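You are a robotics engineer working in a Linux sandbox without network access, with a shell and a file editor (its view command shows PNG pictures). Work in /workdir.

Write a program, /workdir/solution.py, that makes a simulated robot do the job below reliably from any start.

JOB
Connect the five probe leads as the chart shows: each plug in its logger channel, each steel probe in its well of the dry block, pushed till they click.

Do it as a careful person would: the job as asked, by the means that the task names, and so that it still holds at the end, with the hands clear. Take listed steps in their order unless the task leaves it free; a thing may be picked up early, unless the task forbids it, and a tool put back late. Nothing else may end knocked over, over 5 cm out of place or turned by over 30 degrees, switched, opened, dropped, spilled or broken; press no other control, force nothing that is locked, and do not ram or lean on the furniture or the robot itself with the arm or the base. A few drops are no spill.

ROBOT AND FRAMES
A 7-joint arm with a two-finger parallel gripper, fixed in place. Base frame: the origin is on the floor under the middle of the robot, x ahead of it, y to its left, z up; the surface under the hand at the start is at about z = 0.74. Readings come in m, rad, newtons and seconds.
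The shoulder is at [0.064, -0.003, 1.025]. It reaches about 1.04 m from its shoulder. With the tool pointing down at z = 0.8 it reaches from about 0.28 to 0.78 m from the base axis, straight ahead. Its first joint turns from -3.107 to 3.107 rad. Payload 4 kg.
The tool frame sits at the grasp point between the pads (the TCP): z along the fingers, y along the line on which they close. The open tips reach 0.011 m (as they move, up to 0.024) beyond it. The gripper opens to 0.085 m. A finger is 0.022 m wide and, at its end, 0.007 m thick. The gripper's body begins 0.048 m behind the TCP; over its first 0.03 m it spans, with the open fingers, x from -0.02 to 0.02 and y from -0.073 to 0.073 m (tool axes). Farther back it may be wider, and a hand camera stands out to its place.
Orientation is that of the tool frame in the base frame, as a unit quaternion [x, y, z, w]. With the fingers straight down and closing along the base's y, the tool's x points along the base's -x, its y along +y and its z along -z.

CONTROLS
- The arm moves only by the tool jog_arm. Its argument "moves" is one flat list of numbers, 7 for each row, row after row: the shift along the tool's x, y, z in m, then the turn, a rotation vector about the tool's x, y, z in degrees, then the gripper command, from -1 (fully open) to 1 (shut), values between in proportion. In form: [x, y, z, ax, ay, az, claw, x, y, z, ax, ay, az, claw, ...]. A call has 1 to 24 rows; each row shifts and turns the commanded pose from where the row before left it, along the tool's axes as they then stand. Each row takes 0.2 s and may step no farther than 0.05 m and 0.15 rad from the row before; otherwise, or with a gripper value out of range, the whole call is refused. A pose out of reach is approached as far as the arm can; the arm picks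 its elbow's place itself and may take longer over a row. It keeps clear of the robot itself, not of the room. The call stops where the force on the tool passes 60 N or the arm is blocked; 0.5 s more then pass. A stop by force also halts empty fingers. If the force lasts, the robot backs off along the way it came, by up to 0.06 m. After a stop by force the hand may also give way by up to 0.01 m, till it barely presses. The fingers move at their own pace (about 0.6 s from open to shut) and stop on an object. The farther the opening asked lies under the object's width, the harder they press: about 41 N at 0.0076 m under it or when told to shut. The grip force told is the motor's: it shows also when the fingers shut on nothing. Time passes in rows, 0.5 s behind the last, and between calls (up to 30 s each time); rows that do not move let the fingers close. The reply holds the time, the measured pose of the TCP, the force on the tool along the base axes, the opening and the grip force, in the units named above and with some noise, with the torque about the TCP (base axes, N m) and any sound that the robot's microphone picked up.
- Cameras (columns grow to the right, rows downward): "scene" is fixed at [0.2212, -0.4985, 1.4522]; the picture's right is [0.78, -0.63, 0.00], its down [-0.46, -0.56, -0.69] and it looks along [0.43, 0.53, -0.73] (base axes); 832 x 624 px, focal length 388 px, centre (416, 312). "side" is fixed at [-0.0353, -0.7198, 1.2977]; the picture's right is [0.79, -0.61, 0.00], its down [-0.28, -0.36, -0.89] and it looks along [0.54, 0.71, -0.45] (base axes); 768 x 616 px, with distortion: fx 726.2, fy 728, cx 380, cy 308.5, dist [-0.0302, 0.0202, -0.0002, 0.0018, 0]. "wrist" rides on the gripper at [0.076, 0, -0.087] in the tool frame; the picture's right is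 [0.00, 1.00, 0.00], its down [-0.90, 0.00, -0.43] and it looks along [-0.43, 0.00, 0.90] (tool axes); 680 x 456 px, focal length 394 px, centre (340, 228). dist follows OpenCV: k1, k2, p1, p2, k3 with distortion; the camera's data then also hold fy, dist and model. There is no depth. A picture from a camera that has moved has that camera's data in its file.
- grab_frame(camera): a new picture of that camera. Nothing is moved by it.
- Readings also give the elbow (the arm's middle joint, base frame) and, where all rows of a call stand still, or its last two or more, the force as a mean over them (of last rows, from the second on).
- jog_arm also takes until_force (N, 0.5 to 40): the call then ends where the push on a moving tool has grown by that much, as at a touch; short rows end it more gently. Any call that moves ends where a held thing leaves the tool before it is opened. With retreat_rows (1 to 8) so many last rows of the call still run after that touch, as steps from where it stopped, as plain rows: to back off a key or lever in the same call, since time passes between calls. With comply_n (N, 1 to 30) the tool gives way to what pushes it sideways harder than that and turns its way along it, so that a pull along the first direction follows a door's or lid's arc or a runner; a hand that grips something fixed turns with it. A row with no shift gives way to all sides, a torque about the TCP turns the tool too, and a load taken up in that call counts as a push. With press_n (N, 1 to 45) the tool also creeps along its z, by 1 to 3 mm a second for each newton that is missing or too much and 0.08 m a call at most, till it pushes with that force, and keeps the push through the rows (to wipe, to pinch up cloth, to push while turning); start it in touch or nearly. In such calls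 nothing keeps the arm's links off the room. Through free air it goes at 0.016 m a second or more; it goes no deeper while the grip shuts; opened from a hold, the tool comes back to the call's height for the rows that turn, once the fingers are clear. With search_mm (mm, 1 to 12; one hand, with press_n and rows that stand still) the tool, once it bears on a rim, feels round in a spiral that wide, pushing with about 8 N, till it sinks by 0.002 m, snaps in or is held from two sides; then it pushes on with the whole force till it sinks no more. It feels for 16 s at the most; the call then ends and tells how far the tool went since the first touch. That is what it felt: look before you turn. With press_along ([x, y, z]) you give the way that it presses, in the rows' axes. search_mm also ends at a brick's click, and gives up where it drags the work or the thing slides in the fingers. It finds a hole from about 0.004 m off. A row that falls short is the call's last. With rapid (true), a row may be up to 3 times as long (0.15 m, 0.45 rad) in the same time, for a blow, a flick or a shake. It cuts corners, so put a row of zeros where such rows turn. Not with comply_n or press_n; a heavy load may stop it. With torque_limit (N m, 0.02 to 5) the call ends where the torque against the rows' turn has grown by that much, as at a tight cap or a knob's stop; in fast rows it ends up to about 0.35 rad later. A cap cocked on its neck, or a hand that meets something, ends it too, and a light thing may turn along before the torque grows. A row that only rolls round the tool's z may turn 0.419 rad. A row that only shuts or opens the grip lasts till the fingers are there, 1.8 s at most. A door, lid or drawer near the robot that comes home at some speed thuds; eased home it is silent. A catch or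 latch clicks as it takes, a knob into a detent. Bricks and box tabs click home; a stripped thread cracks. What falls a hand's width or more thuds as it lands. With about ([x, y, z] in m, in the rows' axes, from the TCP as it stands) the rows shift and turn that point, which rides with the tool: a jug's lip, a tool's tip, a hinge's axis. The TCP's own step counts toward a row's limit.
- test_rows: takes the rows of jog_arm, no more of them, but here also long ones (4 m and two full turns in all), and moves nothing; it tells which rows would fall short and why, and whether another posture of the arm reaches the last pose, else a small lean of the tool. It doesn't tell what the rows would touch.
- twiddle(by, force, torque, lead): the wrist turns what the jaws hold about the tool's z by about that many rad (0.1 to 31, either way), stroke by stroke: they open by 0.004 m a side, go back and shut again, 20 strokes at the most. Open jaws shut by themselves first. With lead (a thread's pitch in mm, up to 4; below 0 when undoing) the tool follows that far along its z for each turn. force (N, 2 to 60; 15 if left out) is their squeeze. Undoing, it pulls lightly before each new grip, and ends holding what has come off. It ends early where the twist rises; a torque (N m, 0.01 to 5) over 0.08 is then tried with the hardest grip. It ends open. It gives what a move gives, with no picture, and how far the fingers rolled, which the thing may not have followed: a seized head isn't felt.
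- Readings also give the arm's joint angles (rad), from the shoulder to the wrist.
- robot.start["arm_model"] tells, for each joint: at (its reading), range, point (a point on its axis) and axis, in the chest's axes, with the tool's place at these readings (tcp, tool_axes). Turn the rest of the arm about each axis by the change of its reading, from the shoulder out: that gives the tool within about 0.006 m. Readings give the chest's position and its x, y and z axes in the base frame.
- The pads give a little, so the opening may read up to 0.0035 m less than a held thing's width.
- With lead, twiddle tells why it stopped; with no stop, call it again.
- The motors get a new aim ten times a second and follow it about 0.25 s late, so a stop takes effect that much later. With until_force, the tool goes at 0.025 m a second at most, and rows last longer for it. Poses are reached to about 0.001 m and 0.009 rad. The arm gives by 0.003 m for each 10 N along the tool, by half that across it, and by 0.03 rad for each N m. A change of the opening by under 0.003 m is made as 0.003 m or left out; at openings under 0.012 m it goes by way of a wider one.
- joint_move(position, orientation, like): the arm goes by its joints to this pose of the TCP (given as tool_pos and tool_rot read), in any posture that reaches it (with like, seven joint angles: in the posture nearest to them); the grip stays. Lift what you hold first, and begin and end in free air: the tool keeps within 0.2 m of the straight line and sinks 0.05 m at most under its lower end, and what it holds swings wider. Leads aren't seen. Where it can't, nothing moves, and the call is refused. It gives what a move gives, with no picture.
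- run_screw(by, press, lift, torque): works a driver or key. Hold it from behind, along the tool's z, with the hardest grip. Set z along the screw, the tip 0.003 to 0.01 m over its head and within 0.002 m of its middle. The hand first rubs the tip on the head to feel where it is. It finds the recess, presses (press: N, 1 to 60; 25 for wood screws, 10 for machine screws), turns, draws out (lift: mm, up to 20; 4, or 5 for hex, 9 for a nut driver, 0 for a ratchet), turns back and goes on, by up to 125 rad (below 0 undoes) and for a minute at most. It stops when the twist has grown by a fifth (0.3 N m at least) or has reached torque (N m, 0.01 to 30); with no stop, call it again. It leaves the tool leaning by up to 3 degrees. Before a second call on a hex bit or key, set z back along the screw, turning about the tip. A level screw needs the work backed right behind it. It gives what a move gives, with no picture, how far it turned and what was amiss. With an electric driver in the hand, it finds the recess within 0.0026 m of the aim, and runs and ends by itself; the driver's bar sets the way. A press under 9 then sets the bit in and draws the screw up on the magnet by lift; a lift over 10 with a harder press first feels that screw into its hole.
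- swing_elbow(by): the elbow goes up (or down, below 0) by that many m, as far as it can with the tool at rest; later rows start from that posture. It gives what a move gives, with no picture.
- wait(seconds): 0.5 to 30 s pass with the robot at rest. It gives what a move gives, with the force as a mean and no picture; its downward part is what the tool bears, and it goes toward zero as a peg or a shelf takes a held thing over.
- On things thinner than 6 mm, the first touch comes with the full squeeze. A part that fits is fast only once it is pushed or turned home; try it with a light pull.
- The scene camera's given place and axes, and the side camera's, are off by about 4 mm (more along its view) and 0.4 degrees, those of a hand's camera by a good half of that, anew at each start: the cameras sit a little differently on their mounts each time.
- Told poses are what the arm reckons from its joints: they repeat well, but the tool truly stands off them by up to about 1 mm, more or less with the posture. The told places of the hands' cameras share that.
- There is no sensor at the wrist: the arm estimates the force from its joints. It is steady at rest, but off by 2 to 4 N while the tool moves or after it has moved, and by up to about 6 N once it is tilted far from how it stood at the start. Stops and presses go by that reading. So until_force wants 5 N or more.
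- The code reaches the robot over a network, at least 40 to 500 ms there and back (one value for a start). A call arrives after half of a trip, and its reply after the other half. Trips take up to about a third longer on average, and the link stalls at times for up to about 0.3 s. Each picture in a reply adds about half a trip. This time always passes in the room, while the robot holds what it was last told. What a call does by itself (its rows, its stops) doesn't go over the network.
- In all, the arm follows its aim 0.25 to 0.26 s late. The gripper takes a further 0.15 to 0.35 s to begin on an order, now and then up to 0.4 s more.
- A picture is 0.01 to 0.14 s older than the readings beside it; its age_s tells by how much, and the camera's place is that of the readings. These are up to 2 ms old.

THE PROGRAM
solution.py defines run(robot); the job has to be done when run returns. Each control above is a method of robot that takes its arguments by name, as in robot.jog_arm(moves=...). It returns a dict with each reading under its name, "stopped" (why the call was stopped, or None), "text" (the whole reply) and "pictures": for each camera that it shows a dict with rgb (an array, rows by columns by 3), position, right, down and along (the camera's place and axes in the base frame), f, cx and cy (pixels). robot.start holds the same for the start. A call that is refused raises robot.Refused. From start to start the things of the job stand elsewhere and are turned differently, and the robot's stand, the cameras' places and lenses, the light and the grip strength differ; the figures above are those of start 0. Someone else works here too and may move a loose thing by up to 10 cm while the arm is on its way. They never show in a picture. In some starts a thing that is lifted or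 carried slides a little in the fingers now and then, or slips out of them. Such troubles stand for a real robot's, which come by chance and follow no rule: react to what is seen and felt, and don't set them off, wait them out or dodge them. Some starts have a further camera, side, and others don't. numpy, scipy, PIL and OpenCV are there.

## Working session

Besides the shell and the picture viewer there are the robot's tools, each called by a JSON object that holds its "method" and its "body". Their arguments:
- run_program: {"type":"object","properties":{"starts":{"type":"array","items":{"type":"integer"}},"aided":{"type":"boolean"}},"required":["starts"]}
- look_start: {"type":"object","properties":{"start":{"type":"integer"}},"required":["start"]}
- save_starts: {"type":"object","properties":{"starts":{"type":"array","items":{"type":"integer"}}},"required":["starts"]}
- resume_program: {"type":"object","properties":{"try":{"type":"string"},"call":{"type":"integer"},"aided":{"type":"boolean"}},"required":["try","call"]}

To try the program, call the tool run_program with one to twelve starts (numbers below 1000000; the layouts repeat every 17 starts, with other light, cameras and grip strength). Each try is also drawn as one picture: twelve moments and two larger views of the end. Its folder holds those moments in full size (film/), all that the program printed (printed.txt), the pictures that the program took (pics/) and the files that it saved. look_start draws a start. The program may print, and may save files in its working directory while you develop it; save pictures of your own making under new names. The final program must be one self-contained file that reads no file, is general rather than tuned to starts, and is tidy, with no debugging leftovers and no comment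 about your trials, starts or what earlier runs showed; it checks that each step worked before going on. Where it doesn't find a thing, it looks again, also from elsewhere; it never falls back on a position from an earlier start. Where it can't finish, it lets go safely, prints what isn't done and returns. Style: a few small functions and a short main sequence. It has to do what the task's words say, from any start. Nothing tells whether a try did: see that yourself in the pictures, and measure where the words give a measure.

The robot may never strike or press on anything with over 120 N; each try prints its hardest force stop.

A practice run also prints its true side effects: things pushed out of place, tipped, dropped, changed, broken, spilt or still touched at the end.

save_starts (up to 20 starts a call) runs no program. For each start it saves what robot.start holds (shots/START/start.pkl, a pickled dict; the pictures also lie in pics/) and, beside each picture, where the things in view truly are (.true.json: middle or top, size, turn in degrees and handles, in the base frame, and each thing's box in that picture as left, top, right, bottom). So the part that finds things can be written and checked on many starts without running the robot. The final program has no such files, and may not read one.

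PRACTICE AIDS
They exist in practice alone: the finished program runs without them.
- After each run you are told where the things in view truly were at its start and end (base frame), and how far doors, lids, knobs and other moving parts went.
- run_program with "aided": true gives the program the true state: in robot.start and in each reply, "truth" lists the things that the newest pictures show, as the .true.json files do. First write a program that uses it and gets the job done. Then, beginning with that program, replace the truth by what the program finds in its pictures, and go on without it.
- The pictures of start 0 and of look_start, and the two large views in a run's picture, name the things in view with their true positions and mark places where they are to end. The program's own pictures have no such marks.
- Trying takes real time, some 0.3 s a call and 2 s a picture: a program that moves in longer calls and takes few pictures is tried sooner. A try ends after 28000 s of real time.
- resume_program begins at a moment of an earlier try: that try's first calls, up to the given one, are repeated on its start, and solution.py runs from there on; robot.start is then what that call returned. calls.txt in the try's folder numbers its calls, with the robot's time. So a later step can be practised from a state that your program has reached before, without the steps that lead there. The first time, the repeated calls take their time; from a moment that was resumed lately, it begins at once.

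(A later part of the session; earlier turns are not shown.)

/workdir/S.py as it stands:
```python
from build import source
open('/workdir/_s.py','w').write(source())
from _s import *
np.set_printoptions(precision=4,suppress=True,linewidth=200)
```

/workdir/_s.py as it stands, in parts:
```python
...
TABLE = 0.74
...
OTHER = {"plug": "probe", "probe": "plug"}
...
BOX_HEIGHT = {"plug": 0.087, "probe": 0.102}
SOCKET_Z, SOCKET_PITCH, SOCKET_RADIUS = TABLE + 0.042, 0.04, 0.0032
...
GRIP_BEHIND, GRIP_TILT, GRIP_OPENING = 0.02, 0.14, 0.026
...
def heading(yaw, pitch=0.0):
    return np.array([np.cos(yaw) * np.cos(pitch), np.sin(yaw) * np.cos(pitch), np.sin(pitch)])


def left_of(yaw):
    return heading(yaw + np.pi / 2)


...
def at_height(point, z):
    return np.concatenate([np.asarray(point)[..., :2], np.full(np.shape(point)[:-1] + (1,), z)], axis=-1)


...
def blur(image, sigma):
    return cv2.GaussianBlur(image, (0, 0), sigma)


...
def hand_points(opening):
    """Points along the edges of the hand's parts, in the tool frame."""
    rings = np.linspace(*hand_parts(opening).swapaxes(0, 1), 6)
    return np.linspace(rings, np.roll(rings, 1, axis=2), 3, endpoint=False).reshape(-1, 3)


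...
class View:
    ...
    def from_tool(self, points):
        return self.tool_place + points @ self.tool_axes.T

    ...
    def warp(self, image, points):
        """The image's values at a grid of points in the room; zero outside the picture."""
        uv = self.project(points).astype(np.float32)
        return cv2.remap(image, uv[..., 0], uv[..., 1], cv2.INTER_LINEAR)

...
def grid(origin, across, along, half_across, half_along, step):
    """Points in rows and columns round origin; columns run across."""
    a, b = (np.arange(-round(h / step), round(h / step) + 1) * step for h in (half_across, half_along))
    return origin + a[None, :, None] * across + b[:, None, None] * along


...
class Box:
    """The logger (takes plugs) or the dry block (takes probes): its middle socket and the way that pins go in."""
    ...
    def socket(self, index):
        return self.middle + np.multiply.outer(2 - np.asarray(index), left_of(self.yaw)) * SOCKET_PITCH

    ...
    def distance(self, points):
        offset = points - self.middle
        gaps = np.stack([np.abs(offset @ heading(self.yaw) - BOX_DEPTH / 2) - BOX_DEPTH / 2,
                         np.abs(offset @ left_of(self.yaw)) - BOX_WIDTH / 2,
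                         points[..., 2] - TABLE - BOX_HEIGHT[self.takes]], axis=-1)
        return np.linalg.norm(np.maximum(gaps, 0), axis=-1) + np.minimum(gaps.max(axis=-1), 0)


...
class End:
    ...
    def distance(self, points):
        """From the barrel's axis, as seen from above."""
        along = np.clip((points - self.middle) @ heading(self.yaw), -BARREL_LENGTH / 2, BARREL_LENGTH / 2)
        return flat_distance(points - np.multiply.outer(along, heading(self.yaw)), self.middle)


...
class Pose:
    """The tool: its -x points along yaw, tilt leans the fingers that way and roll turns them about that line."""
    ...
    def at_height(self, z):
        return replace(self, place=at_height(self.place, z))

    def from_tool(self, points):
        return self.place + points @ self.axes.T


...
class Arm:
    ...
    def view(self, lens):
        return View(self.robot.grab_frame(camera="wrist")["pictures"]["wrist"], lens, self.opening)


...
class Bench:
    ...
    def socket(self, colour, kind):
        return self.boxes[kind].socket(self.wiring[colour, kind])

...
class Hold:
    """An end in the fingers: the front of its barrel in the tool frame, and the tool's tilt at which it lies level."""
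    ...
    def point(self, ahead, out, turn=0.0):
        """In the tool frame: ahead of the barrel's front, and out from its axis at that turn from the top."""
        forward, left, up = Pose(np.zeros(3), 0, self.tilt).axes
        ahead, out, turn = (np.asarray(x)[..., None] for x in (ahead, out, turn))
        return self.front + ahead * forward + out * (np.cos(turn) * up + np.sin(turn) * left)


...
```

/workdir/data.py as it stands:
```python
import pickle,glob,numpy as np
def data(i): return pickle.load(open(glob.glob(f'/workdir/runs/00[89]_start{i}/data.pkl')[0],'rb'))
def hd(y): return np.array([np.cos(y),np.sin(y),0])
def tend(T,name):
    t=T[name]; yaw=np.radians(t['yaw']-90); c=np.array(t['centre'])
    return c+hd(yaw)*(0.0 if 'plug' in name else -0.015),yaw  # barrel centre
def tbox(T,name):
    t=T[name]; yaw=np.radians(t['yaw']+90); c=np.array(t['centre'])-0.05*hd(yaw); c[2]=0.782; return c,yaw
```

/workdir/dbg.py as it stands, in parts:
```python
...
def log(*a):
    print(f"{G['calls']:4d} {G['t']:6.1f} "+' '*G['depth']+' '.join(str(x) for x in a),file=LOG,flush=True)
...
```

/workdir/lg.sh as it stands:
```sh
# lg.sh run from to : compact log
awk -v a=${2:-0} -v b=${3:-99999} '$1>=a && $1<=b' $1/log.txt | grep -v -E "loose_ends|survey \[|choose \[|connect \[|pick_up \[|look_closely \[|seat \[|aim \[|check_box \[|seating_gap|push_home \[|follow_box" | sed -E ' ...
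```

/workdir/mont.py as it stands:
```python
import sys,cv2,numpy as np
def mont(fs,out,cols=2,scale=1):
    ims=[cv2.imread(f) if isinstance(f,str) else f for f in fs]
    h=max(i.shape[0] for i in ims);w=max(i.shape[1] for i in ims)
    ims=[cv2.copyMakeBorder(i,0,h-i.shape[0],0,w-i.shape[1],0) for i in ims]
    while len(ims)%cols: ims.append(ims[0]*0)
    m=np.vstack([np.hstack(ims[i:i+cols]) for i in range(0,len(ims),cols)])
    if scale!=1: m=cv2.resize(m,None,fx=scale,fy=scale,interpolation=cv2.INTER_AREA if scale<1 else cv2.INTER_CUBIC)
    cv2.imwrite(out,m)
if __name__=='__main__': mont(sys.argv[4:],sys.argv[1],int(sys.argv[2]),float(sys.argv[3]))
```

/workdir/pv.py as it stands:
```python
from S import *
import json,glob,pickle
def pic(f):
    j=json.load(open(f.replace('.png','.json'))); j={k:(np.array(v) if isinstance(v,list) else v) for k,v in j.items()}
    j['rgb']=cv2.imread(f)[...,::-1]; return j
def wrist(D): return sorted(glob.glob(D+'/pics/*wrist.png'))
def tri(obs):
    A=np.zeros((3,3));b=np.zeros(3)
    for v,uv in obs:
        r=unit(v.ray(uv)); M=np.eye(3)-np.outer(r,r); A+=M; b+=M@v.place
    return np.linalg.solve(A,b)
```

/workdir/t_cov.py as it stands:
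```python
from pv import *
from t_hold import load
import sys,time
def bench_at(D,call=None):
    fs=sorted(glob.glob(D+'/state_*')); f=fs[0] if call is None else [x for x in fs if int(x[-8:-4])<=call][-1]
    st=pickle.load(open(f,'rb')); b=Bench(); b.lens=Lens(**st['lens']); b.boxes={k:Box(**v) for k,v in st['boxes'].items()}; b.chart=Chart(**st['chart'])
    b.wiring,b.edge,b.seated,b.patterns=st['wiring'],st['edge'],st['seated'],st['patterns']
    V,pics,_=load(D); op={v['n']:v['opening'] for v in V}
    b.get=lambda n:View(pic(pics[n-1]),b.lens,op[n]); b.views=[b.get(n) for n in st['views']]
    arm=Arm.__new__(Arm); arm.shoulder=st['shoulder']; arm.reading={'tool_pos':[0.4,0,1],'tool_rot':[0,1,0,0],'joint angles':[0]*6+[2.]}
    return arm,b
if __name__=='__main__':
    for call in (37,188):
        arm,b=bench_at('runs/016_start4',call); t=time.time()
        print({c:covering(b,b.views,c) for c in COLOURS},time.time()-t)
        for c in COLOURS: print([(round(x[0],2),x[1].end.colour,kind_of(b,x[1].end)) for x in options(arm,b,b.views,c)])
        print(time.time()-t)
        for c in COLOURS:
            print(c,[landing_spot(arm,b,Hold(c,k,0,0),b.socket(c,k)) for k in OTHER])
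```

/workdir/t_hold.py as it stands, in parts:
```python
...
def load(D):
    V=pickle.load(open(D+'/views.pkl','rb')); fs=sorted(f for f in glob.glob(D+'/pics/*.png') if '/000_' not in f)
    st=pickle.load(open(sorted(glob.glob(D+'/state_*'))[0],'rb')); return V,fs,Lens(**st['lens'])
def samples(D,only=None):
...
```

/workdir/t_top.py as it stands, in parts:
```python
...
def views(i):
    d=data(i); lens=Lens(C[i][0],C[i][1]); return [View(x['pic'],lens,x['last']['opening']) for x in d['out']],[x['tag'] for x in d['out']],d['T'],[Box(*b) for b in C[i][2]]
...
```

```bash
cd /workdir && W=200 sh lg.sh runs/017_start4 304 325 | grep -v "measure_hold"; W=200 sh lg.sh runs/017_start3 214 224;  W=200 sh lg.sh runs/017_start3 505 518 | grep -v measure_hold
```

```text
 306 588.6 scene 72 seat
 307 588.6 view 73 P([ 0.4079 -0.0156 0.9168] y-6.16 t0.14 r0.00) q3,7 0.185 -2.848
 307 588.6 aim -> [ 0.4698 -0.0292 0.782 ]
 310 595.1 view 74 P([ 0.4237 -0.0345 0.8009] y-6.17 t0.14 r-0.00) q3,7 0.091 -2.62
 310 595.1 TRUE plug tip true-est [0. 0.7 0.8] pitch true 6.0 est 6.0 dyaw 0.3
 310 595.1 line_up -> P([ 0.45 -0.0315 0.8013] y-6.16 t0.04 r0.00)
 310 595.1 enter [ P([ 0.45 -0.0315 0.8013] y-6.16 t0.04 r0.00) 0.0100]
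 311 596.7 . [-23.4 0.1 0.6] F [-14. -1.5 4.9] M [-0.02 -0.48 -0.74] op 0.0144 {} []
 312 597.9 . [-16.9 3. 1.3] F [-18.1 6.3 10.9] M [-0.6 -0.72 -0.82] op 0.0144 {} []
 313 598.9 . [-15.7 2.4 0.8] F [-20.3 9.4 12.6] M [-0.78 -0.8 -0.9 ] op 0.0144 {} []
 314 600.1 . [-14.9 2.3 1. ] F [ 0.3 -1.1 1.1] M [ 0.16 0.1 -0.02] op 0.0144 {'until_force': 6} ["UNTIL row 2
 314 600.1 enter -> False
 316 601.8 view 75 P([ 0.4237 -0.0351 0.801 ] y-6.17 t0.14 r0.00) q3,7 0.077 -2.639
 316 601.8 TRUE plug tip true-est [-0.4 0.3 0.1] pitch true 6.0 est 5.8 dyaw 0.4
 316 601.8 line_up -> P([ 0.4499 -0.0316 0.8016] y-6.16 t0.04 r0.00)
 316 601.8 enter [ P([ 0.4499 -0.0316 0.7996] y-6.16 t0.04 r0.00) 0.0100]
 317 603.4 . [-15.5 -0.4 -0.7] F [ 0.3 -0.4 -0.2] M [0.12 0.03 0.13] op 0.0144 {} []
 318 604.4 . [-14.9 1. 0.7] F [-0.2 -0.3 0.6] M [0.14 0.01 0.17] op 0.0144 {} []
 319 605.5 . [-15.4 -0.1 0.1] F [-2.5 1.2 2.2] M [ 0.04 -0.02 0.02] op 0.0144 {} []
 320 607.0 . [-15.3 0.1 0.2] F [-0.6 -0.1 0.9] M [0.14 0.12 0.15] op 0.0144 {'until_force': 6} ["UNTIL row 4
 320 607.0 enter -> False
 322 609.4 view 76 P([ 0.4243 -0.0359 0.8 ] y-6.16 t0.14 r0.01) q3,7 0.07 -2.599
 322 609.4 TRUE plug tip true-est [-0.7 0.1 0.2] pitch true 6.0 est 6.0 dyaw -0.0
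 322 609.4 line_up -> P([ 0.4499 -0.0316 0.8014] y-6.16 t0.04 r0.00)
 322 609.4 enter [ P([ 0.4499 -0.0316 0.8034] y-6.16 t0.04 r0.00) 0.0100]
 323 611.0 . [-15.1 -0. 0.5] F [ 1. -0. 0.4] M [-0.03 0.18 -0.01] op 0.0144 {} []
 324 612.6 . [-14.3 0.9 1.1] F [-1.3 0.1 1.1] M [-0.02 0.06 -0.12] op 0.0144 {'until_force': 6} ["UNTIL row 4
 324 612.6 enter -> False
 219 349.2 scene 56 seat
 220 349.2 view 57 P([0.3976 0.3176 0.916 ] y0.76 t0.14 r0.01) q3,7 -1.26 2.363
 220 349.2 aim -> [0.4575 0.3451 0.782 ]
 222 354.5 . jog_arm [0.4211, 0.3142, 0.8044] [-2.8, 3.2, 3.0] ["UNTIL row 8
 222 354.5 !! seat something is in the way in front of the socket
 222 354.5 set_down [ G(E(white [0.1679 0.5805] y4.53 q1560 pin[0.004 0.004 0.004]) P([0.1702 0.5886 0.7669] y-1.76 t0.14 r0.00) direct=True c0.00) [0.2385 0.5513 0.74 ]]
 222 354.5 carry_tethered [ [0.2385 0.5513 0.74 ] P([0.0923 0.5782 0.9089] y-3.32 t0.14 r0.00)]
 509 893.3 scene 120 seat
 510 893.3 view 121 P([0.3985 0.3167 0.918 ] y-5.53 t0.14 r-0.00) q3,7 0.546 -2.836
 510 893.3 aim -> [0.4577 0.3451 0.782 ]
 513 898.3 view 122 P([0.4221 0.3143 0.8042] y-5.53 t0.14 r-0.01) q3,7 0.417 -2.649
 513 898.3 TRUE plug tip true-est [-0.6 1.3 0.9] pitch true 2.0 est 1.0 dyaw 1.6
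 513 898.3 line_up -> P([0.4413 0.3294 0.8011] y-5.52 t0.12 r0.00)
 513 898.3 enter [ P([0.4413 0.3294 0.8011] y-5.52 t0.12 r0.00) 0.0100]
 514 899.2 . [-17.3 4.2 1.5] F [-6.8 8.7 9.6] M [-0.9 -0.25 -0.06] op 0.0144 {} []
 515 900.0 . [-16.9 4.4 1.6] F [-11.9 14.7 13.1] M [-1.34 -0.64 -0.57] op 0.0144 {} []
 516 900.8 . [-16.7 4.2 1.4] F [-16. 21.4 18.1] M [-1.91 -0.62 -0.77] op 0.0144 {} []
 517 902.0 . [-16.6 4.2 1. ] F [-0.9 2.9 2. ] M [-0.31 0.04 0.08] op 0.0144 {'until_force': 6} ["UNTIL row 3
 517 902.0 enter -> False
```

```bash
cd /workdir && W=170 sh lg.sh runs/017_start8 415 440 | grep -v -E "measure_hold|view"; W=170 sh lg.sh runs/017_start2 228 247 | grep -v measure_hold
```

```text
 417 659.5 TRUE probe tip true-est [-0.7 0.5 0.1] pitch true 0.0 est -0.1 dyaw 0.3
 417 659.5 pick_up -> [G(E(yellow [0.6944 0.0281] y3.85 q1436 pin[0.15 0.221 0.269 0.093 0.093]) P([0.6994 0.0327 0.7667] y-2.43 t0.14 r-0.00) direct=True c0.05) H(yellow
 417 659.5 landing_spot -> [ 0.6028 -0.0371 0.74 ]
 417 659.5 carry_hanging [ H(yellow probe [-0.019 0. 0.0225] t0.135) [0.6683 0.0602 0.747 ] [ 0.6028 -0.0371 0.74 ]]
 423 680.1 scene 107 seat
 424 680.1 aim -> [0.4919 0.2183 0.782 ]
 427 686.3 TRUE probe tip true-est [-0.6 0.2 0.4] pitch true 1.0 est 0.4 dyaw -0.5
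 427 686.3 line_up -> P([0.4714 0.21 0.8018] y0.40 t0.13 r0.00)
 427 686.3 enter [ P([0.4714 0.21 0.8018] y0.40 t0.13 r0.00) 0.0400]
 428 687.3 . [-45.8 0.1 0.5] F [-0.5 -1. -0.2] M [0.06 0.02 0.11] op 0.0144 {} []
 429 688.0 . [-44.4 0.2 -0.2] F [-0.6 0.3 -0.6] M [ 0.04 -0.05 0.22] op 0.0144 {} []
 430 690.2 . [-29.7 -0.3 -0.3] F [-0.6 -1.5 -1.7] M [-0.26 0.19 0.12] op 0.0144 {'until_force': 6} []
 430 690.2 enter -> True
 431 692.6 . [-15.8 -1.6 0.4] F [-25.7 -5.1 8. ] M [ 0.75 -0.4 0.62] op 0.0144 {} []
 432 693.5 . [-14.3 -1.5 -0. ] F [-28. -4.5 8.4] M [ 0.27 -0.24 0.5 ] op 0.0148 {} []
 433 694.5 . [-13.7 -1.5 -0.1] F [-33.5 -4.8 11.6] M [ 0.43 -0.33 0.51] op 0.0148 {} []
 434 695.5 . [-9.4 -1.4 -0. ] F [-31.7 -6.3 9.5] M [0.79 0.06 0.53] op 0.0148 {} []
 435 696.4 . [-7.4 -1.1 -0.5] F [-31.5 -4.5 8.5] M [ 0.74 -0.12 0.58] op 0.0148 {} []
 436 697.4 . [-4. -1. -0.2] F [-31.6 -3.9 7.6] M [ 0.27 -0.18 0.3 ] op 0.0148 {} []
 437 698.4 . [-0.9 -0.8 -0.3] F [-31.2 -3.9 7.4] M [ 0.02 -0.09 0.21] op 0.0148 {} []
 438 699.3 . [ 2.5 -0.7 -0.2] F [-31. -4.2 9.2] M [0.46 0.08 0.44] op 0.0148 {} ['heard: snap']
 439 700.1 . [ 2.3 -0.5 -0.7] F [-6.5 -3.4 0.7] M [0.21 0.12 0.35] op 0.0148 {} []
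 228 369.4 . [-45.1 0.2 0.4] F [-0.8 -0.1 0.5] M [-0.22 -0.04 0.11] op 0.0144 {} []
 229 371.8 . [-28. 0.3 0. ] F [0.9 0.7 0.4] M [-0.28 0.16 0.06] op 0.0144 {'until_force': 6} []
 229 371.8 enter -> True
 230 374.1 . [-1.1 -0.6 0.2] F [ 0.6 -0.6 -0.5] M [-0.34 0.21 -0.06] op 0.0144 {} []
 231 375.1 . [ 0.4 -0.7 0.6] F [-2. -0.7 0.8] M [-0.4 0.2 0.02] op 0.0144 {} []
 232 376.1 . [ 0.5 -0.7 0.3] F [-5.1 0.3 3.1] M [-0.45 0.25 0.06] op 0.0144 {} []
 233 377.0 . [ 0.6 -0.7 0.4] F [-10.3 -0.5 3.5] M [-0.46 0.27 0.05] op 0.0144 {} []
 234 378.0 . [ 0.7 -0.8 0.5] F [-15.3 0.3 5.1] M [-0.48 0.3 0.09] op 0.0144 {} []
 235 378.9 . [ 1.2 -0.8 0.2] F [-19.4 -0.7 5.8] M [-0.59 0.28 0.04] op 0.0144 {} []
 236 379.9 . [ 1.5 -0.8 0. ] F [-24.2 -0.4 6.9] M [-0.55 0.45 0.11] op 0.0144 {} []
 237 380.9 . [ 1.7 -0.9 -0.2] F [-26.8 0.2 8.5] M [-0.63 0.59 0.01] op 0.0144 {} []
 238 381.8 . [ 2. -1. -0.2] F [-27.9 -1. 6.8] M [-0.61 0.53 -0.08] op 0.0144 {} []
 239 382.8 . [ 2.3 -1.1 -0.3] F [-28.1 -1.6 6.9] M [-0.54 0.55 0.02] op 0.0144 {} []
 240 383.8 . [ 2.6 -1.1 -0.7] F [-27.9 -1.7 7.7] M [-0.58 0.55 0. ] op 0.0144 {} []
 241 384.7 . [ 2.9 -1. -0.8] F [-28.3 -1.8 7.8] M [-0.47 0.49 0.17] op 0.0144 {} []
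 242 385.7 . [ 3.2 -0.9 -0.6] F [-28. -3.1 5. ] M [-0.53 0.55 0.06] op 0.0149 {} []
 243 386.6 . [ 3.6 -1. -0.6] F [-28.9 -2.5 5.7] M [-0.59 0.46 0.15] op 0.0149 {} []
 244 388.1 . [ 3.9 -0.8 -0.3] F [-1.5 1.6 0.5] M [-0.49 -0.05 0.05] op 0.0149 {} ['stops so far: 1', 'stopped in row 2: the arm was blocked; the commanded pose is now the
 245 389.1 . [ 4. -0.9 -0.2] F [-7.4 0.8 4.3] M [-0.41 -0.18 0. ] op 0.0149 {} ['stops so far: 1']
 246 389.8 . [ 3.9 -0.9 -0.3] F [-1.3 1.5 -0.1] M [-0.38 -0.16 -0.03] op 0.0144 {} ['stops so far: 1']
 246 389.8 !! push_home no click was heard
 247 393.4 . jog_arm [0.3593, -0.1799, 0.8018] [1.4, 0.2, 1.7] ['stops so far: 1']
 247 393.4 !! seat no click was heard
 247 393.4 set_down [ G(E(red [0.4791 0.2245] y2.89 q1424 pin[0.028 0.02 0.026 0.026]) P([0.4872 0.2256 0.7681] y-3.40 t0.14 r0.08) direct=True c0.48) [ 0.3523 -0.3962 0.
 247 393.4 carry_tethered [ [ 0.3523 -0.3962 0.74 ] P([ 0.3295 -0.1401 0.9101] y-4.63 t0.14 r0.08)]
```

```bash
cd /workdir && cat > t_pin.py <<'E'
from t_hold import *
from mont import mont
rows={'plug':[],'probe':[]}
for D in sys.argv[1:]:
    for v,w,P,k,T in samples(D,'pick_up'):
        H=Hold(*k,np.array([-0.0198,0,0.0223]),P.tilt)
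        pts=w.from_tool(H.point(np.arange(-0.005,0.05,0.0005)[:,None],np.arange(-0.010,0.0101,0.0005)[None],np.pi/2))
        rows[k[1]].append(w.warp(w.rgb,pts)[...,::-1].astype(np.uint8))
print({k:len(r) for k,r in rows.items()})
n=30; pad=lambda r:r+[np.zeros_like(r[0])]*(-len(r)%n)
mont(pad(rows['plug'])+pad(rows['probe']),'v/a.png',n,1.2)
E
python3 t_pin.py runs/017_start{0,1,2,3,4,5,8,10,13}
```

```text
{'plug': 45, 'probe': 37}
```

View /workdir/v/a.png

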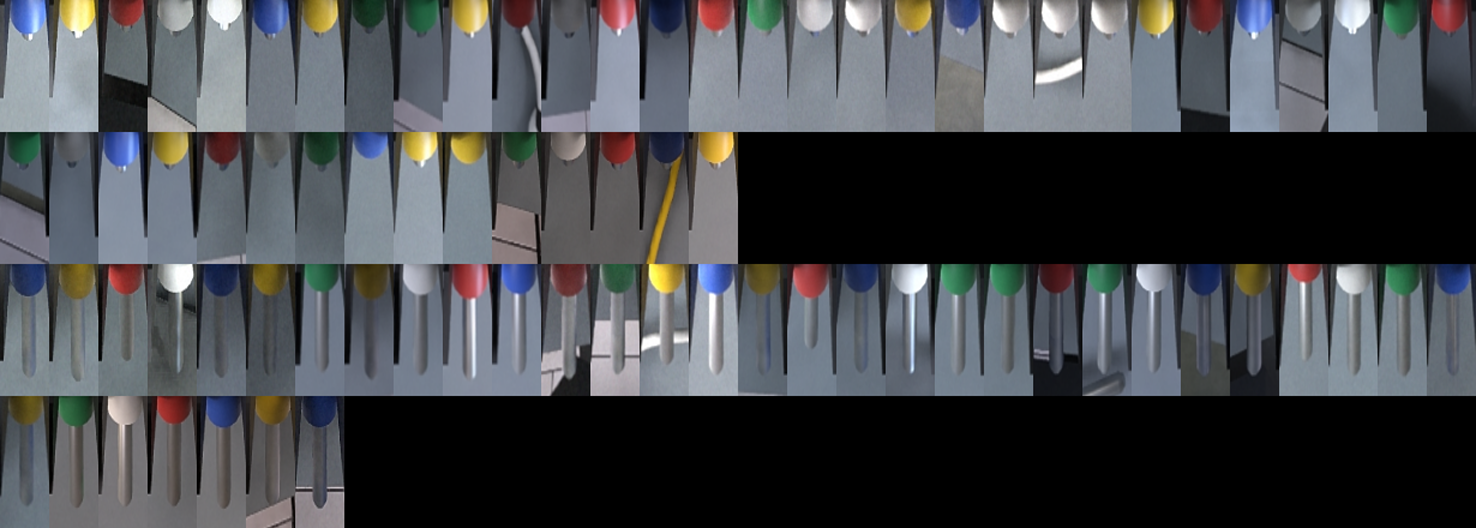

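```bash
cd /workdir && cat > t_pin.py <<'E'
from t_hold import *
def pin_edges(view, hold):
    points = view.from_tool(hold.point(np.arange(0.016, 0.03, 0.0005)[:, None], np.arange(-18, 19) * 0.0003, np.pi / 2))
    across = np.median(np.diff(view.warp(np.log(view.rgb + 10), points), axis=1), axis=0)
    edges = np.linalg.norm(across[1:-1]+across[2:]+across[:-2], axis=1)
    return np.minimum(edges[:-20],cv2.dilate(edges,np.ones((3,1))).ravel()[20:])[2:-2].max()
R={}
for D in sys.argv[1:]:
    for v,w,P,k,T in samples(D):
        st='pick' if 'pick_up' in v['stack'] else 'aim' if 'aim' in v['stack'] else 'line'
        H=Hold(*k,np.array([-0.0198,0,0.0223]),0.14 if st!='pick' else P.tilt)
        R.setdefault((st,k[1]),[]).append((round(float(pin_edges(w,H)),3),D[-2:],v['n']))
for k,r in sorted(R.items()): r.sort(reverse=k[1]=='plug'); print(k,len(r),r[:6],r[len(r)//2][0])
E
python3 t_pin.py runs/017_start{0,1,2,3,4,5,8,10,13}
```

```text
('aim', 'plug') 49 [(1.346, 't2', 68), (1.31, 't2', 104), (1.205, 't2', 45), (1.184, 't2', 20), (1.175, 't2', 93), (0.859, 't5', 55)] 0.617
('aim', 'probe') 39 [(0.179, 't0', 20), (0.188, 't4', 44), (0.19, 't0', 42), (0.212, 't0', 67), (0.255, 't0', 107), (0.383, 't4', 91)] 0.631
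('line', 'plug') 61 [(0.145, 't2', 57), (0.142, 't1', 46), (0.136, 't4', 99), (0.135, 't3', 47), (0.132, 't3', 28), (0.12, 't3', 102)] 0.056
('line', 'probe') 45 [(0.108, '13', 24), (0.242, 't0', 24), (0.4, 't3', 21), (0.429, 't5', 20), (0.515, 't4', 92), (0.617, 't2', 112)] 1.101
('pick', 'plug') 45 [(0.131, '10', 79), (0.04, 't2', 54), (0.035, 't1', 54), (0.025, 't0', 84), (0.022, 't5', 35), (0.02, 't4', 71)] 0.013
('pick', 'probe') 37 [(0.051, 't0', 65), (0.051, 't2', 73), (0.057, 't1', 18), (0.062, 't4', 128), (0.076, 't4', 17), (0.083, 't2', 109)] 0.235
```

```bash
cd /workdir && cat > t_push.py <<'E'
import re,sys
for D in sys.argv[1:]:
    out=[];cur=None;kind=None
    for l in open(D+'/log.txt'):
        m=re.search(r'seat \[ +H\((\w+) (\w+)',l)
        if m: kind=m.group(1)[0]+m.group(2)[1]
        if ' push_home [' in l: cur=[]; out.append((kind,cur))
        m=re.search(r' \. \[\s*(\S+)\s+(\S+)\s+(\S+)\s*\] F \[\s*(\S+)',l)
        if m and cur is not None: cur.append((float(m.group(1)),-float(m.group(4)),'snap' in l))
        elif cur is not None and 'push_home [' not in l: cur=None
    print(D[-8:],' '.join(f"{k}:{max(c[1] for c in r):.0f}@{([c[0] for c in r if c[2]] or ['-'])[0]}" for k,r in out))
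E
python3 t_push.py runs/017_start{0,1,2,3,4,5,8,10,13}; grep -h -c "thud" runs/017_start*/log.txt; grep -h "heard" runs/017_start*/log.txt | grep -v "heard: snap'" | cut -c1-200 | head; grep SWIVEL runs/017_start*/log.txt | wc -l;  grep -h "TRUE" runs/017_start*/log.txt | awk '{print $(NF-4)}' | sort -n | uniq -c | tr '\n' ' '
```

```text
7_start0 br:22@2.3 bl:8@0.6 yr:28@1.7 yl:13@2.0 rl:13@1.9 rr:22@3.7 wl:1@- wr:13@1.7 wl:2@-
7_start1 br:20@1.9 bl:10@-0.1 yr:10@1.2 yl:11@1.6 gl:11@1.1
7_start2 gl:11@0.3 gr:15@0.3 yr:28@2.0 yl:12@0.5 rr:29@- wl:10@-0.7 wr:19@2.1 rr:20@1.5 rl:12@1.0 bl:10@0.1 br:23@2.4
7_start3 rr:26@2.6 rl:14@1.6 gr:23@1.9 gl:10@0.2 yl:13@1.3 yr:18@2.6 bl:8@-0.1 br:23@2.9
7_start4 yr:24@3.2 yl:11@2.1 rl:11@1.6 rr:13@7.1 br:19@3.7 bl:12@2.0 wr:18@1.6 wl:25@1.9 gl:10@2.0 gr:15@2.6
7_start5 rr:15@1.6 rl:9@0.8 gl:6@0.3 gr:13@1.8 wl:11@1.7 wr:18@2.7 br:23@2.2 bl:11@1.4 yr:14@1.5 yl:10@1.2
7_start8 rl:12@1.0 rr:15@1.0 wl:12@1.5 wr:21@3.3 gl:9@1.1 gr:18@2.2 br:13@0.7 bl:8@5.8 yr:34@2.5 yl:8@4.7
_start10 gl:10@0.5 gr:15@1.7 wl:11@0.9 wr:15@2.3 rl:15@0.9 rr:17@1.9 bl:13@0.6 br:13@1.4 yr:21@2.8 yl:11@1.8
_start13 br:1@-
0
0
0
0
0
0
0
0
0
0
 359  579.2    !! push_home no click was heard
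 360  581.4   !! seat no click was heard
 364  598.2  !! connect no click was heard
 518  848.2    !! push_home no click was heard
 519  850.6   !! seat no click was heard
 523  865.2  !! connect no click was heard
  75  147.3    !! push_home no click was heard
  76  151.4   !! seat no click was heard
  79  163.8  !! connect no click was heard
 246  389.8    !! push_home no click was heard
82
      2 -17.0       4 -10.0       2 -5.0       2 -3.0       3 -1.0     132 0.0      22 1.0      10 2.0       3 3.0       3 5.0       5 6.0 
```

```bash
cd /workdir && cat runs/017_start7/log.txt | cut -c1-200 | head; cat runs/017_start7/calls.txt | cut -c1-300; python3 - <<'E'
import pickle,glob,numpy as np
for f in sorted(glob.glob('shots/*/start.pkl'),key=lambda f:int(f.split('/')[1])):
    s=pickle.load(open(f,'rb')); print(f.split('/')[1],np.round(s['tool_pos'],2),np.round(s['joint angles'],2),np.round(s['tool_rot'],2),np.round(s['chest position'],2))
print(s['arm_model']['range'])
E
```

```text
1 1.1 s jog_arm
2 2.6 s jog_arm
0 [0.32 0.35 1.07] [ 0.92  0.3   0.    1.43 -0.    1.41  2.22] [0. 1. 0. 0.] [-0.   -0.    1.02]
1 [0.42 0.35 1.07] [ 0.75  0.46 -0.02  1.18  0.01  1.51  2.37] [0. 1. 0. 0.] [-0.    0.    1.02]
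2 [0.39 0.14 1.06] [-0.36  0.24 -0.96  1.64  0.2   1.36  2.52] [0. 1. 0. 0.] [-0.   -0.    1.02]
3 [0.21 0.43 1.05] [ 1.22  0.35 -0.01  1.41  0.    1.38  1.92] [-0.  1.  0.  0.] [-0.   -0.    1.02]
4 [0.45 0.12 1.03] [-0.45  0.44 -1.09  1.61  0.4   1.33  2.44] [0. 1. 0. 0.] [-0.    0.    1.02]
5 [ 0.42 -0.18  1.11] [-0.15  0.22  0.41  1.4  -0.09  1.53 -2.59] [ 0.  1. -0.  0.] [-0.    0.    1.02]
6 [0.1  0.45 1.05] [ 1.45  0.35 -0.05  1.43  0.02  1.37  1.64] [-0.  1.  0.  0.] [0.   0.   1.02]
7 [0.04 0.46 1.06] [ 1.63  0.36  0.04  1.38 -0.02  1.41  1.55] [ 0.  1.  0. -0.] [-0.   -0.    1.02]
8 [0.48 0.02 1.09] [-0.74  0.59 -1.41  1.38  0.58  1.64  2.55] [ 0.  1. -0.  0.] [-0.   -0.    1.02]
9 [0.09 0.45 1.03] [ 1.46  0.36 -0.06  1.46  0.02  1.32  1.62] [0. 1. 0. 0.] [-0.   -0.    1.02]
10 [0.46 0.29 1.05] [ 0.52  0.46 -0.18  1.26  0.08  1.43  2.45] [0. 1. 0. 0.] [0.   0.   1.02]
11 [ 0.43 -0.33  1.07] [-0.51  0.46  0.38  1.22 -0.16  1.49 -2.27] [-0.  1. -0.  0.] [0.   0.   1.02]
12 [0.34 0.34 1.08] [ 0.89  0.31  0.02  1.36 -0.    1.47  2.27] [-0.  1. -0.  0.] [-0.   -0.    1.02]
13 [ 0.33 -0.32  1.04] [-0.87  0.27  0.02  1.54 -0.01  1.33 -2.25] [0. 1. 0. 0.] [0.   0.   1.02]
14 [ 0.46 -0.01  1.03] [ 2.22 -0.91  1.31  1.66  0.88  1.72  2.25] [0. 1. 0. 0.] [-0.    0.    1.02]
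15 [ 0.45 -0.1   1.04] [ 0.23  0.26  0.64  1.63 -0.16  1.31 -2.7 ] [0. 1. 0. 0.] [ 0.   -0.    1.02]
16 [0.15 0.45 1.02] [ 1.34  0.38 -0.05  1.48  0.02  1.29  1.74] [0. 1. 0. 0.] [-0.    0.    1.02]
[[-3.05433, 3.05433], [-2.19911, 2.19911], [-3.05433, 3.05433], [0.03491, 2.53073], [-3.05433, 3.05433], [-2.04204, 2.04204], [-3.05433, 3.05433]]
```

```bash
cd /workdir && cat > t_roll.py <<'E'
from t_cov import *
import json
def true_boxes(i):
    T={}
    for f in glob.glob(f'shots/{i}/pics/*.true.json'):
        j=json.load(open(f)); 
        for t in (j if isinstance(j,list) else j.get('things',j)): T[t['name']]=t
    B={}
    for k,n in(('plug','probe logger'),('probe','dry block')):
        if n in T:
            y=np.radians(T[n]['yaw']+90); c=np.array(T[n]['centre']); y+=np.pi*(heading(y)@c<0)
            B[k]=Box(k,at_height(c-0.05*heading(y),SOCKET_Z),y)
    return B
def clear(B,k,idx,tilt,roll,back=0,op=GRIP_OPENING):
    H=Hold('red',k,np.array([-0.0198,0,0.0223]),tilt); box=B[k]
    P=Pose(np.zeros(3),box.yaw,tilt,roll); P.place=box.socket(idx)-back*heading(box.yaw)-P.from_tool(H.front)
    pts=P.from_tool(hand_points(op)); return B[OTHER[k]].distance(pts).min()*1000,box.distance(pts).min()*1000,pts[:,2].min()-TABLE
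if __name__=='__main__':
  for s,k,idx,tilt in((4,'plug',4,0.04),(3,'plug',4,0.14),(8,'probe',0,0.13)):
    arm,b=bench_at(f'runs/017_start{s}'); print(s,[(bk,round(clear(b.boxes,k,idx,tilt,0,bk/1000,0.014)[0],1)) for bk in(0,10,15,20,25,30)])
  for i in range(17):
    B=true_boxes(i)
    if len(B)<2: print(i,'?'); continue
    print(i,*[f"| {k}{idx}: "+' '.join('%4.0f'%clear(B,k,idx,0.14,r*sg)[0] for r in (0,0.15,0.3,0.45,0.6)) for k,idx,sg in(('plug',4,-1),('plug',3,-1),('probe',0,1))])
E
python3 t_roll.py
```

```text
4 [(0, np.float64(-0.7)), (10, np.float64(-0.4)), (15, np.float64(-0.4)), (20, np.float64(0.0)), (25, np.float64(0.0)), (30, np.float64(2.2))]
3 [(0, np.float64(-3.3)), (10, np.float64(-2.6)), (15, np.float64(-2.4)), (20, np.float64(-1.8)), (25, np.float64(-1.1)), (30, np.float64(-1.1))]
8 [(0, np.float64(-0.8)), (10, np.float64(-0.9)), (15, np.float64(-3.4)), (20, np.float64(-1.3)), (25, np.float64(-3.2)), (30, np.float64(1.1))]
0 ?
1 ?
2 ?
3 ?
4 ?
5 ?
6 ?
7 ?
8 ?
9 ?
10 ?
11 ?
12 ?
13 ?
14 ?
15 ?
16 ?
```

```bash
cd /workdir && sed -n 1,30p t_top.py | cut -c1-220; python3 - <<'E'
from t_roll import *
from t_top import views
for i in range(17):
    V,tags,T,B=views(i); B={b.takes:b for b in B}
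    if len(B)<2: print(i,'?'); continue
    print('%2d'%i,*[f"| {k}{idx}: "+' '.join('%4.0f'%clear(B,k,idx,0.14,r*sg)[0] for r in (0,0.15,0.3,0.45,0.6)) for k,idx,sg in(('plug',4,-1),('plug',3,-1),('probe',0,1))])
print([clear(B,'plug',4,0.14,r)[1:] for r in (0,0.3,0.6)])
E
```

```text
from S import *
from data import *
from mont import mont
import sys
C=pickle.load(open('cal.pkl','rb'))
def views(i):
    d=data(i); lens=Lens(C[i][0],C[i][1]); return [View(x['pic'],lens,x['last']['opening']) for x in d['out']],[x['tag'] for x in d['out']],d['T'],[Box(*b) for b in C[i][2]]
if __name__=='__main__':
  ims=[]
  for i in map(int,sys.argv[1:]):
    V,tags,T,B=views(i)
    b=B[1]; yaw=(B[0].yaw+B[1].yaw)/2; mid=(B[0].middle+B[1].middle)/2
    pts=grid(at_height(mid+heading(yaw)*0.05,0.745),-left_of(yaw),-heading(yaw),0.62,0.33,0.0015)
    best=np.zeros(pts.shape[:2]); im=np.zeros(pts.shape,np.float32)
    for v in V[:4]:
        uv=v.project(pts); w=v.contains(uv)*(uv[...,1]<330)/(np.linalg.norm(pts-v.place,axis=2))
        m=w>best; best[m]=w[m]; im[m]=v.warp(v.rgb,pts)[m]
    im=np.ascontiguousarray(im[...,::-1].astype(np.uint8))
    def px(p): 
        o=p-pts[0,0]; return int(o@-left_of(yaw)/0.0015),int(o@-heading(yaw)/0.0015)
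    for x in B:
        c=x.corners()[[0,2,6,4]]; cv2.polylines(im,[np.array([px(p) for p in c])],True,(255,0,255),1)
    for r in (0.3,0.72): cv2.circle(im,px(np.array([0.06,0,0.745])),int(r/0.0015),(0,255,255),1)
    cv2.putText(im,str(i),(5,25),0,0.9,(0,0,255),2)
    ims.append(im)
  mont(ims,'v/top.png',2)
 0 | plug4:   47   49   52   54   55 | plug3:   60   71   79   85   86 | probe0:    7   17   25   32   33
 1 | plug4:   17   20   26   32   33 | plug3:   39   50   61   71   72 | probe0:    8   14   22   29   30
 2 | plug4:   23   27   35   42   43 | plug3:   46   59   70   80   81 | probe0:   16   25   32   40   41
 3 | plug4:   -4    2   12   21   25 | plug3:   25   38   50   61   64 | probe0:   50   52   55   57   57
 4 | plug4:   -4    4   15   23   25 | plug3:   28   41   53   63   65 | probe0:   42   44   48   50   50
 5 | plug4:   20   22   27   33   34 | plug3:   40   51   62   71   72 | probe0:   10   15   23   30   31
 6 | plug4:   -7   -0    8   17   21 | plug3:   22   35   46   57   60 | probe0:   69   71   73   75   75
 7 | plug4:    3    9   17   26   27 | plug3:   31   44   55   65   67 | probe0:    6   11   19   26   27
 8 | plug4:   34   39   43   46   46 | plug3:   52   62   71   78   79 | probe0:   -6   -0    4   12   13
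 9 | plug4:    2   13   23   33   34 | plug3:   37   50   62   73   74 | probe0:   23   27   34   39   40
10 | plug4:   45   47   51   53   54 | plug3:   59   70   79   86   87 | probe0:    3   11   19   27   29
11 | plug4:    8   12   20   29   30 | plug3:   34   47   58   68   70 | probe0:   19   22   27   32   33
12 | plug4:   20   22   25   30   31 | plug3:   37   48   58   67   68 | probe0:    5   10   18   25   26
13 | plug4:   20   24   30   36   37 | plug3:   42   54   65   75   76 | probe0:   13   20   27   34   35
14 | plug4:   49   52   55   56   56 | plug3:   62   71   79   84   85 | probe0:    1   10   17   25   27
15 | plug4:   -5    3   13   22   26 | plug3:   26   40   52   62   66 | probe0:   53   56   59   60   61
16 | plug4:   15   18   24   31   32 | plug3:   38   49   60   70   71 | probe0:   13   18   25   31   32
[(np.float64(5.006914976987513), np.float64(0.036018704875396046)), (np.float64(5.006914976987499), np.float64(0.030375446382009952)), (np.float64(5.00691497698752), np.float64(0.025770574642478006))]
```

```bash
cd /workdir && grep -E "TRUE" runs/017_start*/log.txt | sed -E 's/ +/ /g; s/runs.017_//; s/.log.txt//' | awk '{p=$(NF-4); if (p>4||p<-4) print}' | cut -c1-130; grep -h measure_hold runs/017_start*/log.txt | sed -E 's/.*\[ ?//; s/\].*//' | awk '{print int($1*1000), int($3*1000)}' | sort | uniq -c | tr '\n' ';'; grep -h "heard" runs/017_start*/log.txt | grep -o "heard: [a-z ,]*" | sort | uniq -c; grep -h -E "direct=False" runs/017_start*/log.txt | grep -E "choose ->" | cut -c1-200
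```

```text
start0: 274 435.4 TRUE probe tip true-est [-0.3 0.3 -2.9] pitch true -5.0 est 0.0 dyaw -0.9
start0: 281 448.5 TRUE probe tip true-est [-1.8 -0.7 0.6] pitch true -5.0 est -4.2 dyaw -1.2
start4: 170 323.7 TRUE probe tip true-est [ 0.4 0.3 -4.1] pitch true -10.0 est -0.1 dyaw 2.2
start4: 177 338.6 TRUE probe tip true-est [-4. 0.9 2.3] pitch true -10.0 est -8.3 dyaw 2.6
start4: 226 438.8 TRUE probe tip true-est [-0.4 0.4 -0.3] pitch true 6.0 est 6.8 dyaw 0.4
start4: 310 595.1 TRUE plug tip true-est [0. 0.7 0.8] pitch true 6.0 est 6.0 dyaw 0.3
start4: 316 601.8 TRUE plug tip true-est [-0.4 0.3 0.1] pitch true 6.0 est 5.8 dyaw 0.4
start4: 322 609.4 TRUE plug tip true-est [-0.7 0.1 0.2] pitch true 6.0 est 6.0 dyaw -0.0
start4: 326 614.3 TRUE plug tip true-est [-1. 0.3 1. ] pitch true 6.0 est 5.6 dyaw 0.1
start4: 331 620.1 TRUE plug tip true-est [-0.7 0. 0.8] pitch true 5.0 est 5.5 dyaw 0.1
start4: 335 624.9 TRUE plug tip true-est [-0.3 0.7 -0.1] pitch true 5.0 est 5.6 dyaw 0.0
start4: 341 631.7 TRUE plug tip true-est [ 0. -0.1 0. ] pitch true 5.0 est 5.4 dyaw -0.4
start8: 372 588.3 TRUE plug tip true-est [-4. 1.1 -3.1] pitch true -17.0 est 0.0 dyaw -9.2
start8: 379 603.7 TRUE plug tip true-est [-5.9 0.5 2.4] pitch true -17.0 est -16.5 dyaw -8.5
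start8: 497 790.3 TRUE plug tip true-est [-2.7 -0.7 -1.8] pitch true -10.0 est 0.0 dyaw -5.9
start8: 503 799.8 TRUE plug tip true-est [-3.1 -0.3 1.6] pitch true -10.0 est -11.1 dyaw -5.9
      1 -17 22;      1 -17 25;      6 -18 22;      3 -18 23;      9 -19 20;      7 -19 21;     25 -19 22;      5 -19 23;      1 -19 24;     14 -20 21;     25 -20 22;      5 -20 23;      2 -20 24;      1 -21 26;      1 -23 26;     70 heard: snap
 285  476.6 choose -> [G(E(yellow [0.7307 0.2063] y3.72 q817 pin[0.009]) P([0.7341 0.2103 0.7665] y-2.56 t0.00 r0.08) direct=False c3.03) [0.7527 0.173  0.747 ]]
 379  645.5 choose -> [G(E(blue [0.7782 0.1258] y3.55 q1140 pin[0.008 0.007]) P([0.7803 0.1267 0.7663] y-5.88 t0.14 r0.00) direct=False c3.00) [0.7938 0.089  0.747 ]]
 433  752.5 choose -> [G(E(blue [0.3101 0.528 ] y1.56 q790 pin[0.293]) P([0.3101 0.5281 0.767 ] y-1.58 t0.25 r0.00) direct=False c3.34) [0.4304 0.3751 0.782 ]]
```

```bash
cd /workdir && python3 - <<'E'
from t_cov import *
from mont import mont
acc={'plug':[],'probe':[]}
for s in (1,2,3,4,5,8,10):
    D=f'runs/017_start{s}'; arm,b=bench_at(D); V,_,_=load(D)
    ns=[v['n'] for v in V if 'find_boxes' in v['stack'] and 'find_box' not in v['stack']][-2:]
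    for n,k in zip(ns,('probe','plug')):
        v=b.get(n); box=b.boxes[k]
        pts=grid(at_height(box.middle+heading(box.yaw)*0.05,TABLE+BOX_HEIGHT[k]),-left_of(box.yaw),-heading(box.yaw),0.11,0.06,0.00025)
        acc[k].append(v.warp(v.rgb,pts))
ims=[np.median(acc[k],axis=0) for k in acc]
for im,k in zip(ims,acc):
    g=im[...,2]; x=(np.arange(g.shape[1])-440)*0.25; y=110-np.arange(g.shape[0])*0.25
    row=g[(y>60)&(y<80)].mean(0); d=row-blur(row[None],20)[0]; mins=[x[i] for i in range(60,len(x)-60) if d[i]==d[i-12:i+13].min() and d[i]<-6]; print(k,mins)
    col=g[:,np.abs(x-mins[3])<1].mean(1); gr=np.gradient(col); print('slot y',y[np.argmin(gr[60:150])+60],y[np.argmax(gr[150:280])+150])
    for c in range(5):
        sub=g[(y>3)&(y<30)][:,np.abs(x-(c-2)*40)<13]; ink=np.abs(sub-np.median(sub))>0.5*np.abs(sub-np.median(sub)).max()
        ys=y[(y>3)&(y<30)][ink.any(1)]; xs=x[np.abs(x-(c-2)*40)<13][ink.any(0)]-(c-2)*40; print(c,ys.min(),ys.max(),xs.min(),xs.max())
mont([i[...,::-1].astype(np.uint8) for i in ims],'v/a.png',2,0.8)
E
```

```text
plug [np.float64(-74.75), np.float64(-63.25), np.float64(-55.0), np.float64(-43.75), np.float64(-35.25), np.float64(-25.0), np.float64(-14.5), np.float64(-4.75), np.float64(4.75), np.float64(15.25), np.float64(24.75), np.float64(34.75), np.float64(43.5), np.float64(54.25), np.float64(63.0), np.float64(74.0)]
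slot y 88.25 50.25
0 7.0 25.75 -6.0 6.75
1 7.0 25.75 -6.5 6.5
2 7.0 25.75 -6.75 6.25
3 7.0 25.75 -7.25 7.25
4 7.0 25.75 -6.25 6.5
probe [np.float64(-74.0), np.float64(-64.0), np.float64(-54.25), np.float64(-44.5), np.float64(-34.5), np.float64(-24.75), np.float64(-14.75), np.float64(-5.0), np.float64(4.75), np.float64(14.5), np.float64(24.25), np.float64(34.0), np.float64(43.75), np.float64(53.0)]
slot y 88.5 50.25
0 6.75 26.25 -9.5 9.25
1 6.75 26.25 -8.5 8.75
2 6.75 26.25 -8.75 9.0
3 3.25 26.25 -12.75 12.75
4 3.25 26.5 -12.75 12.75
```

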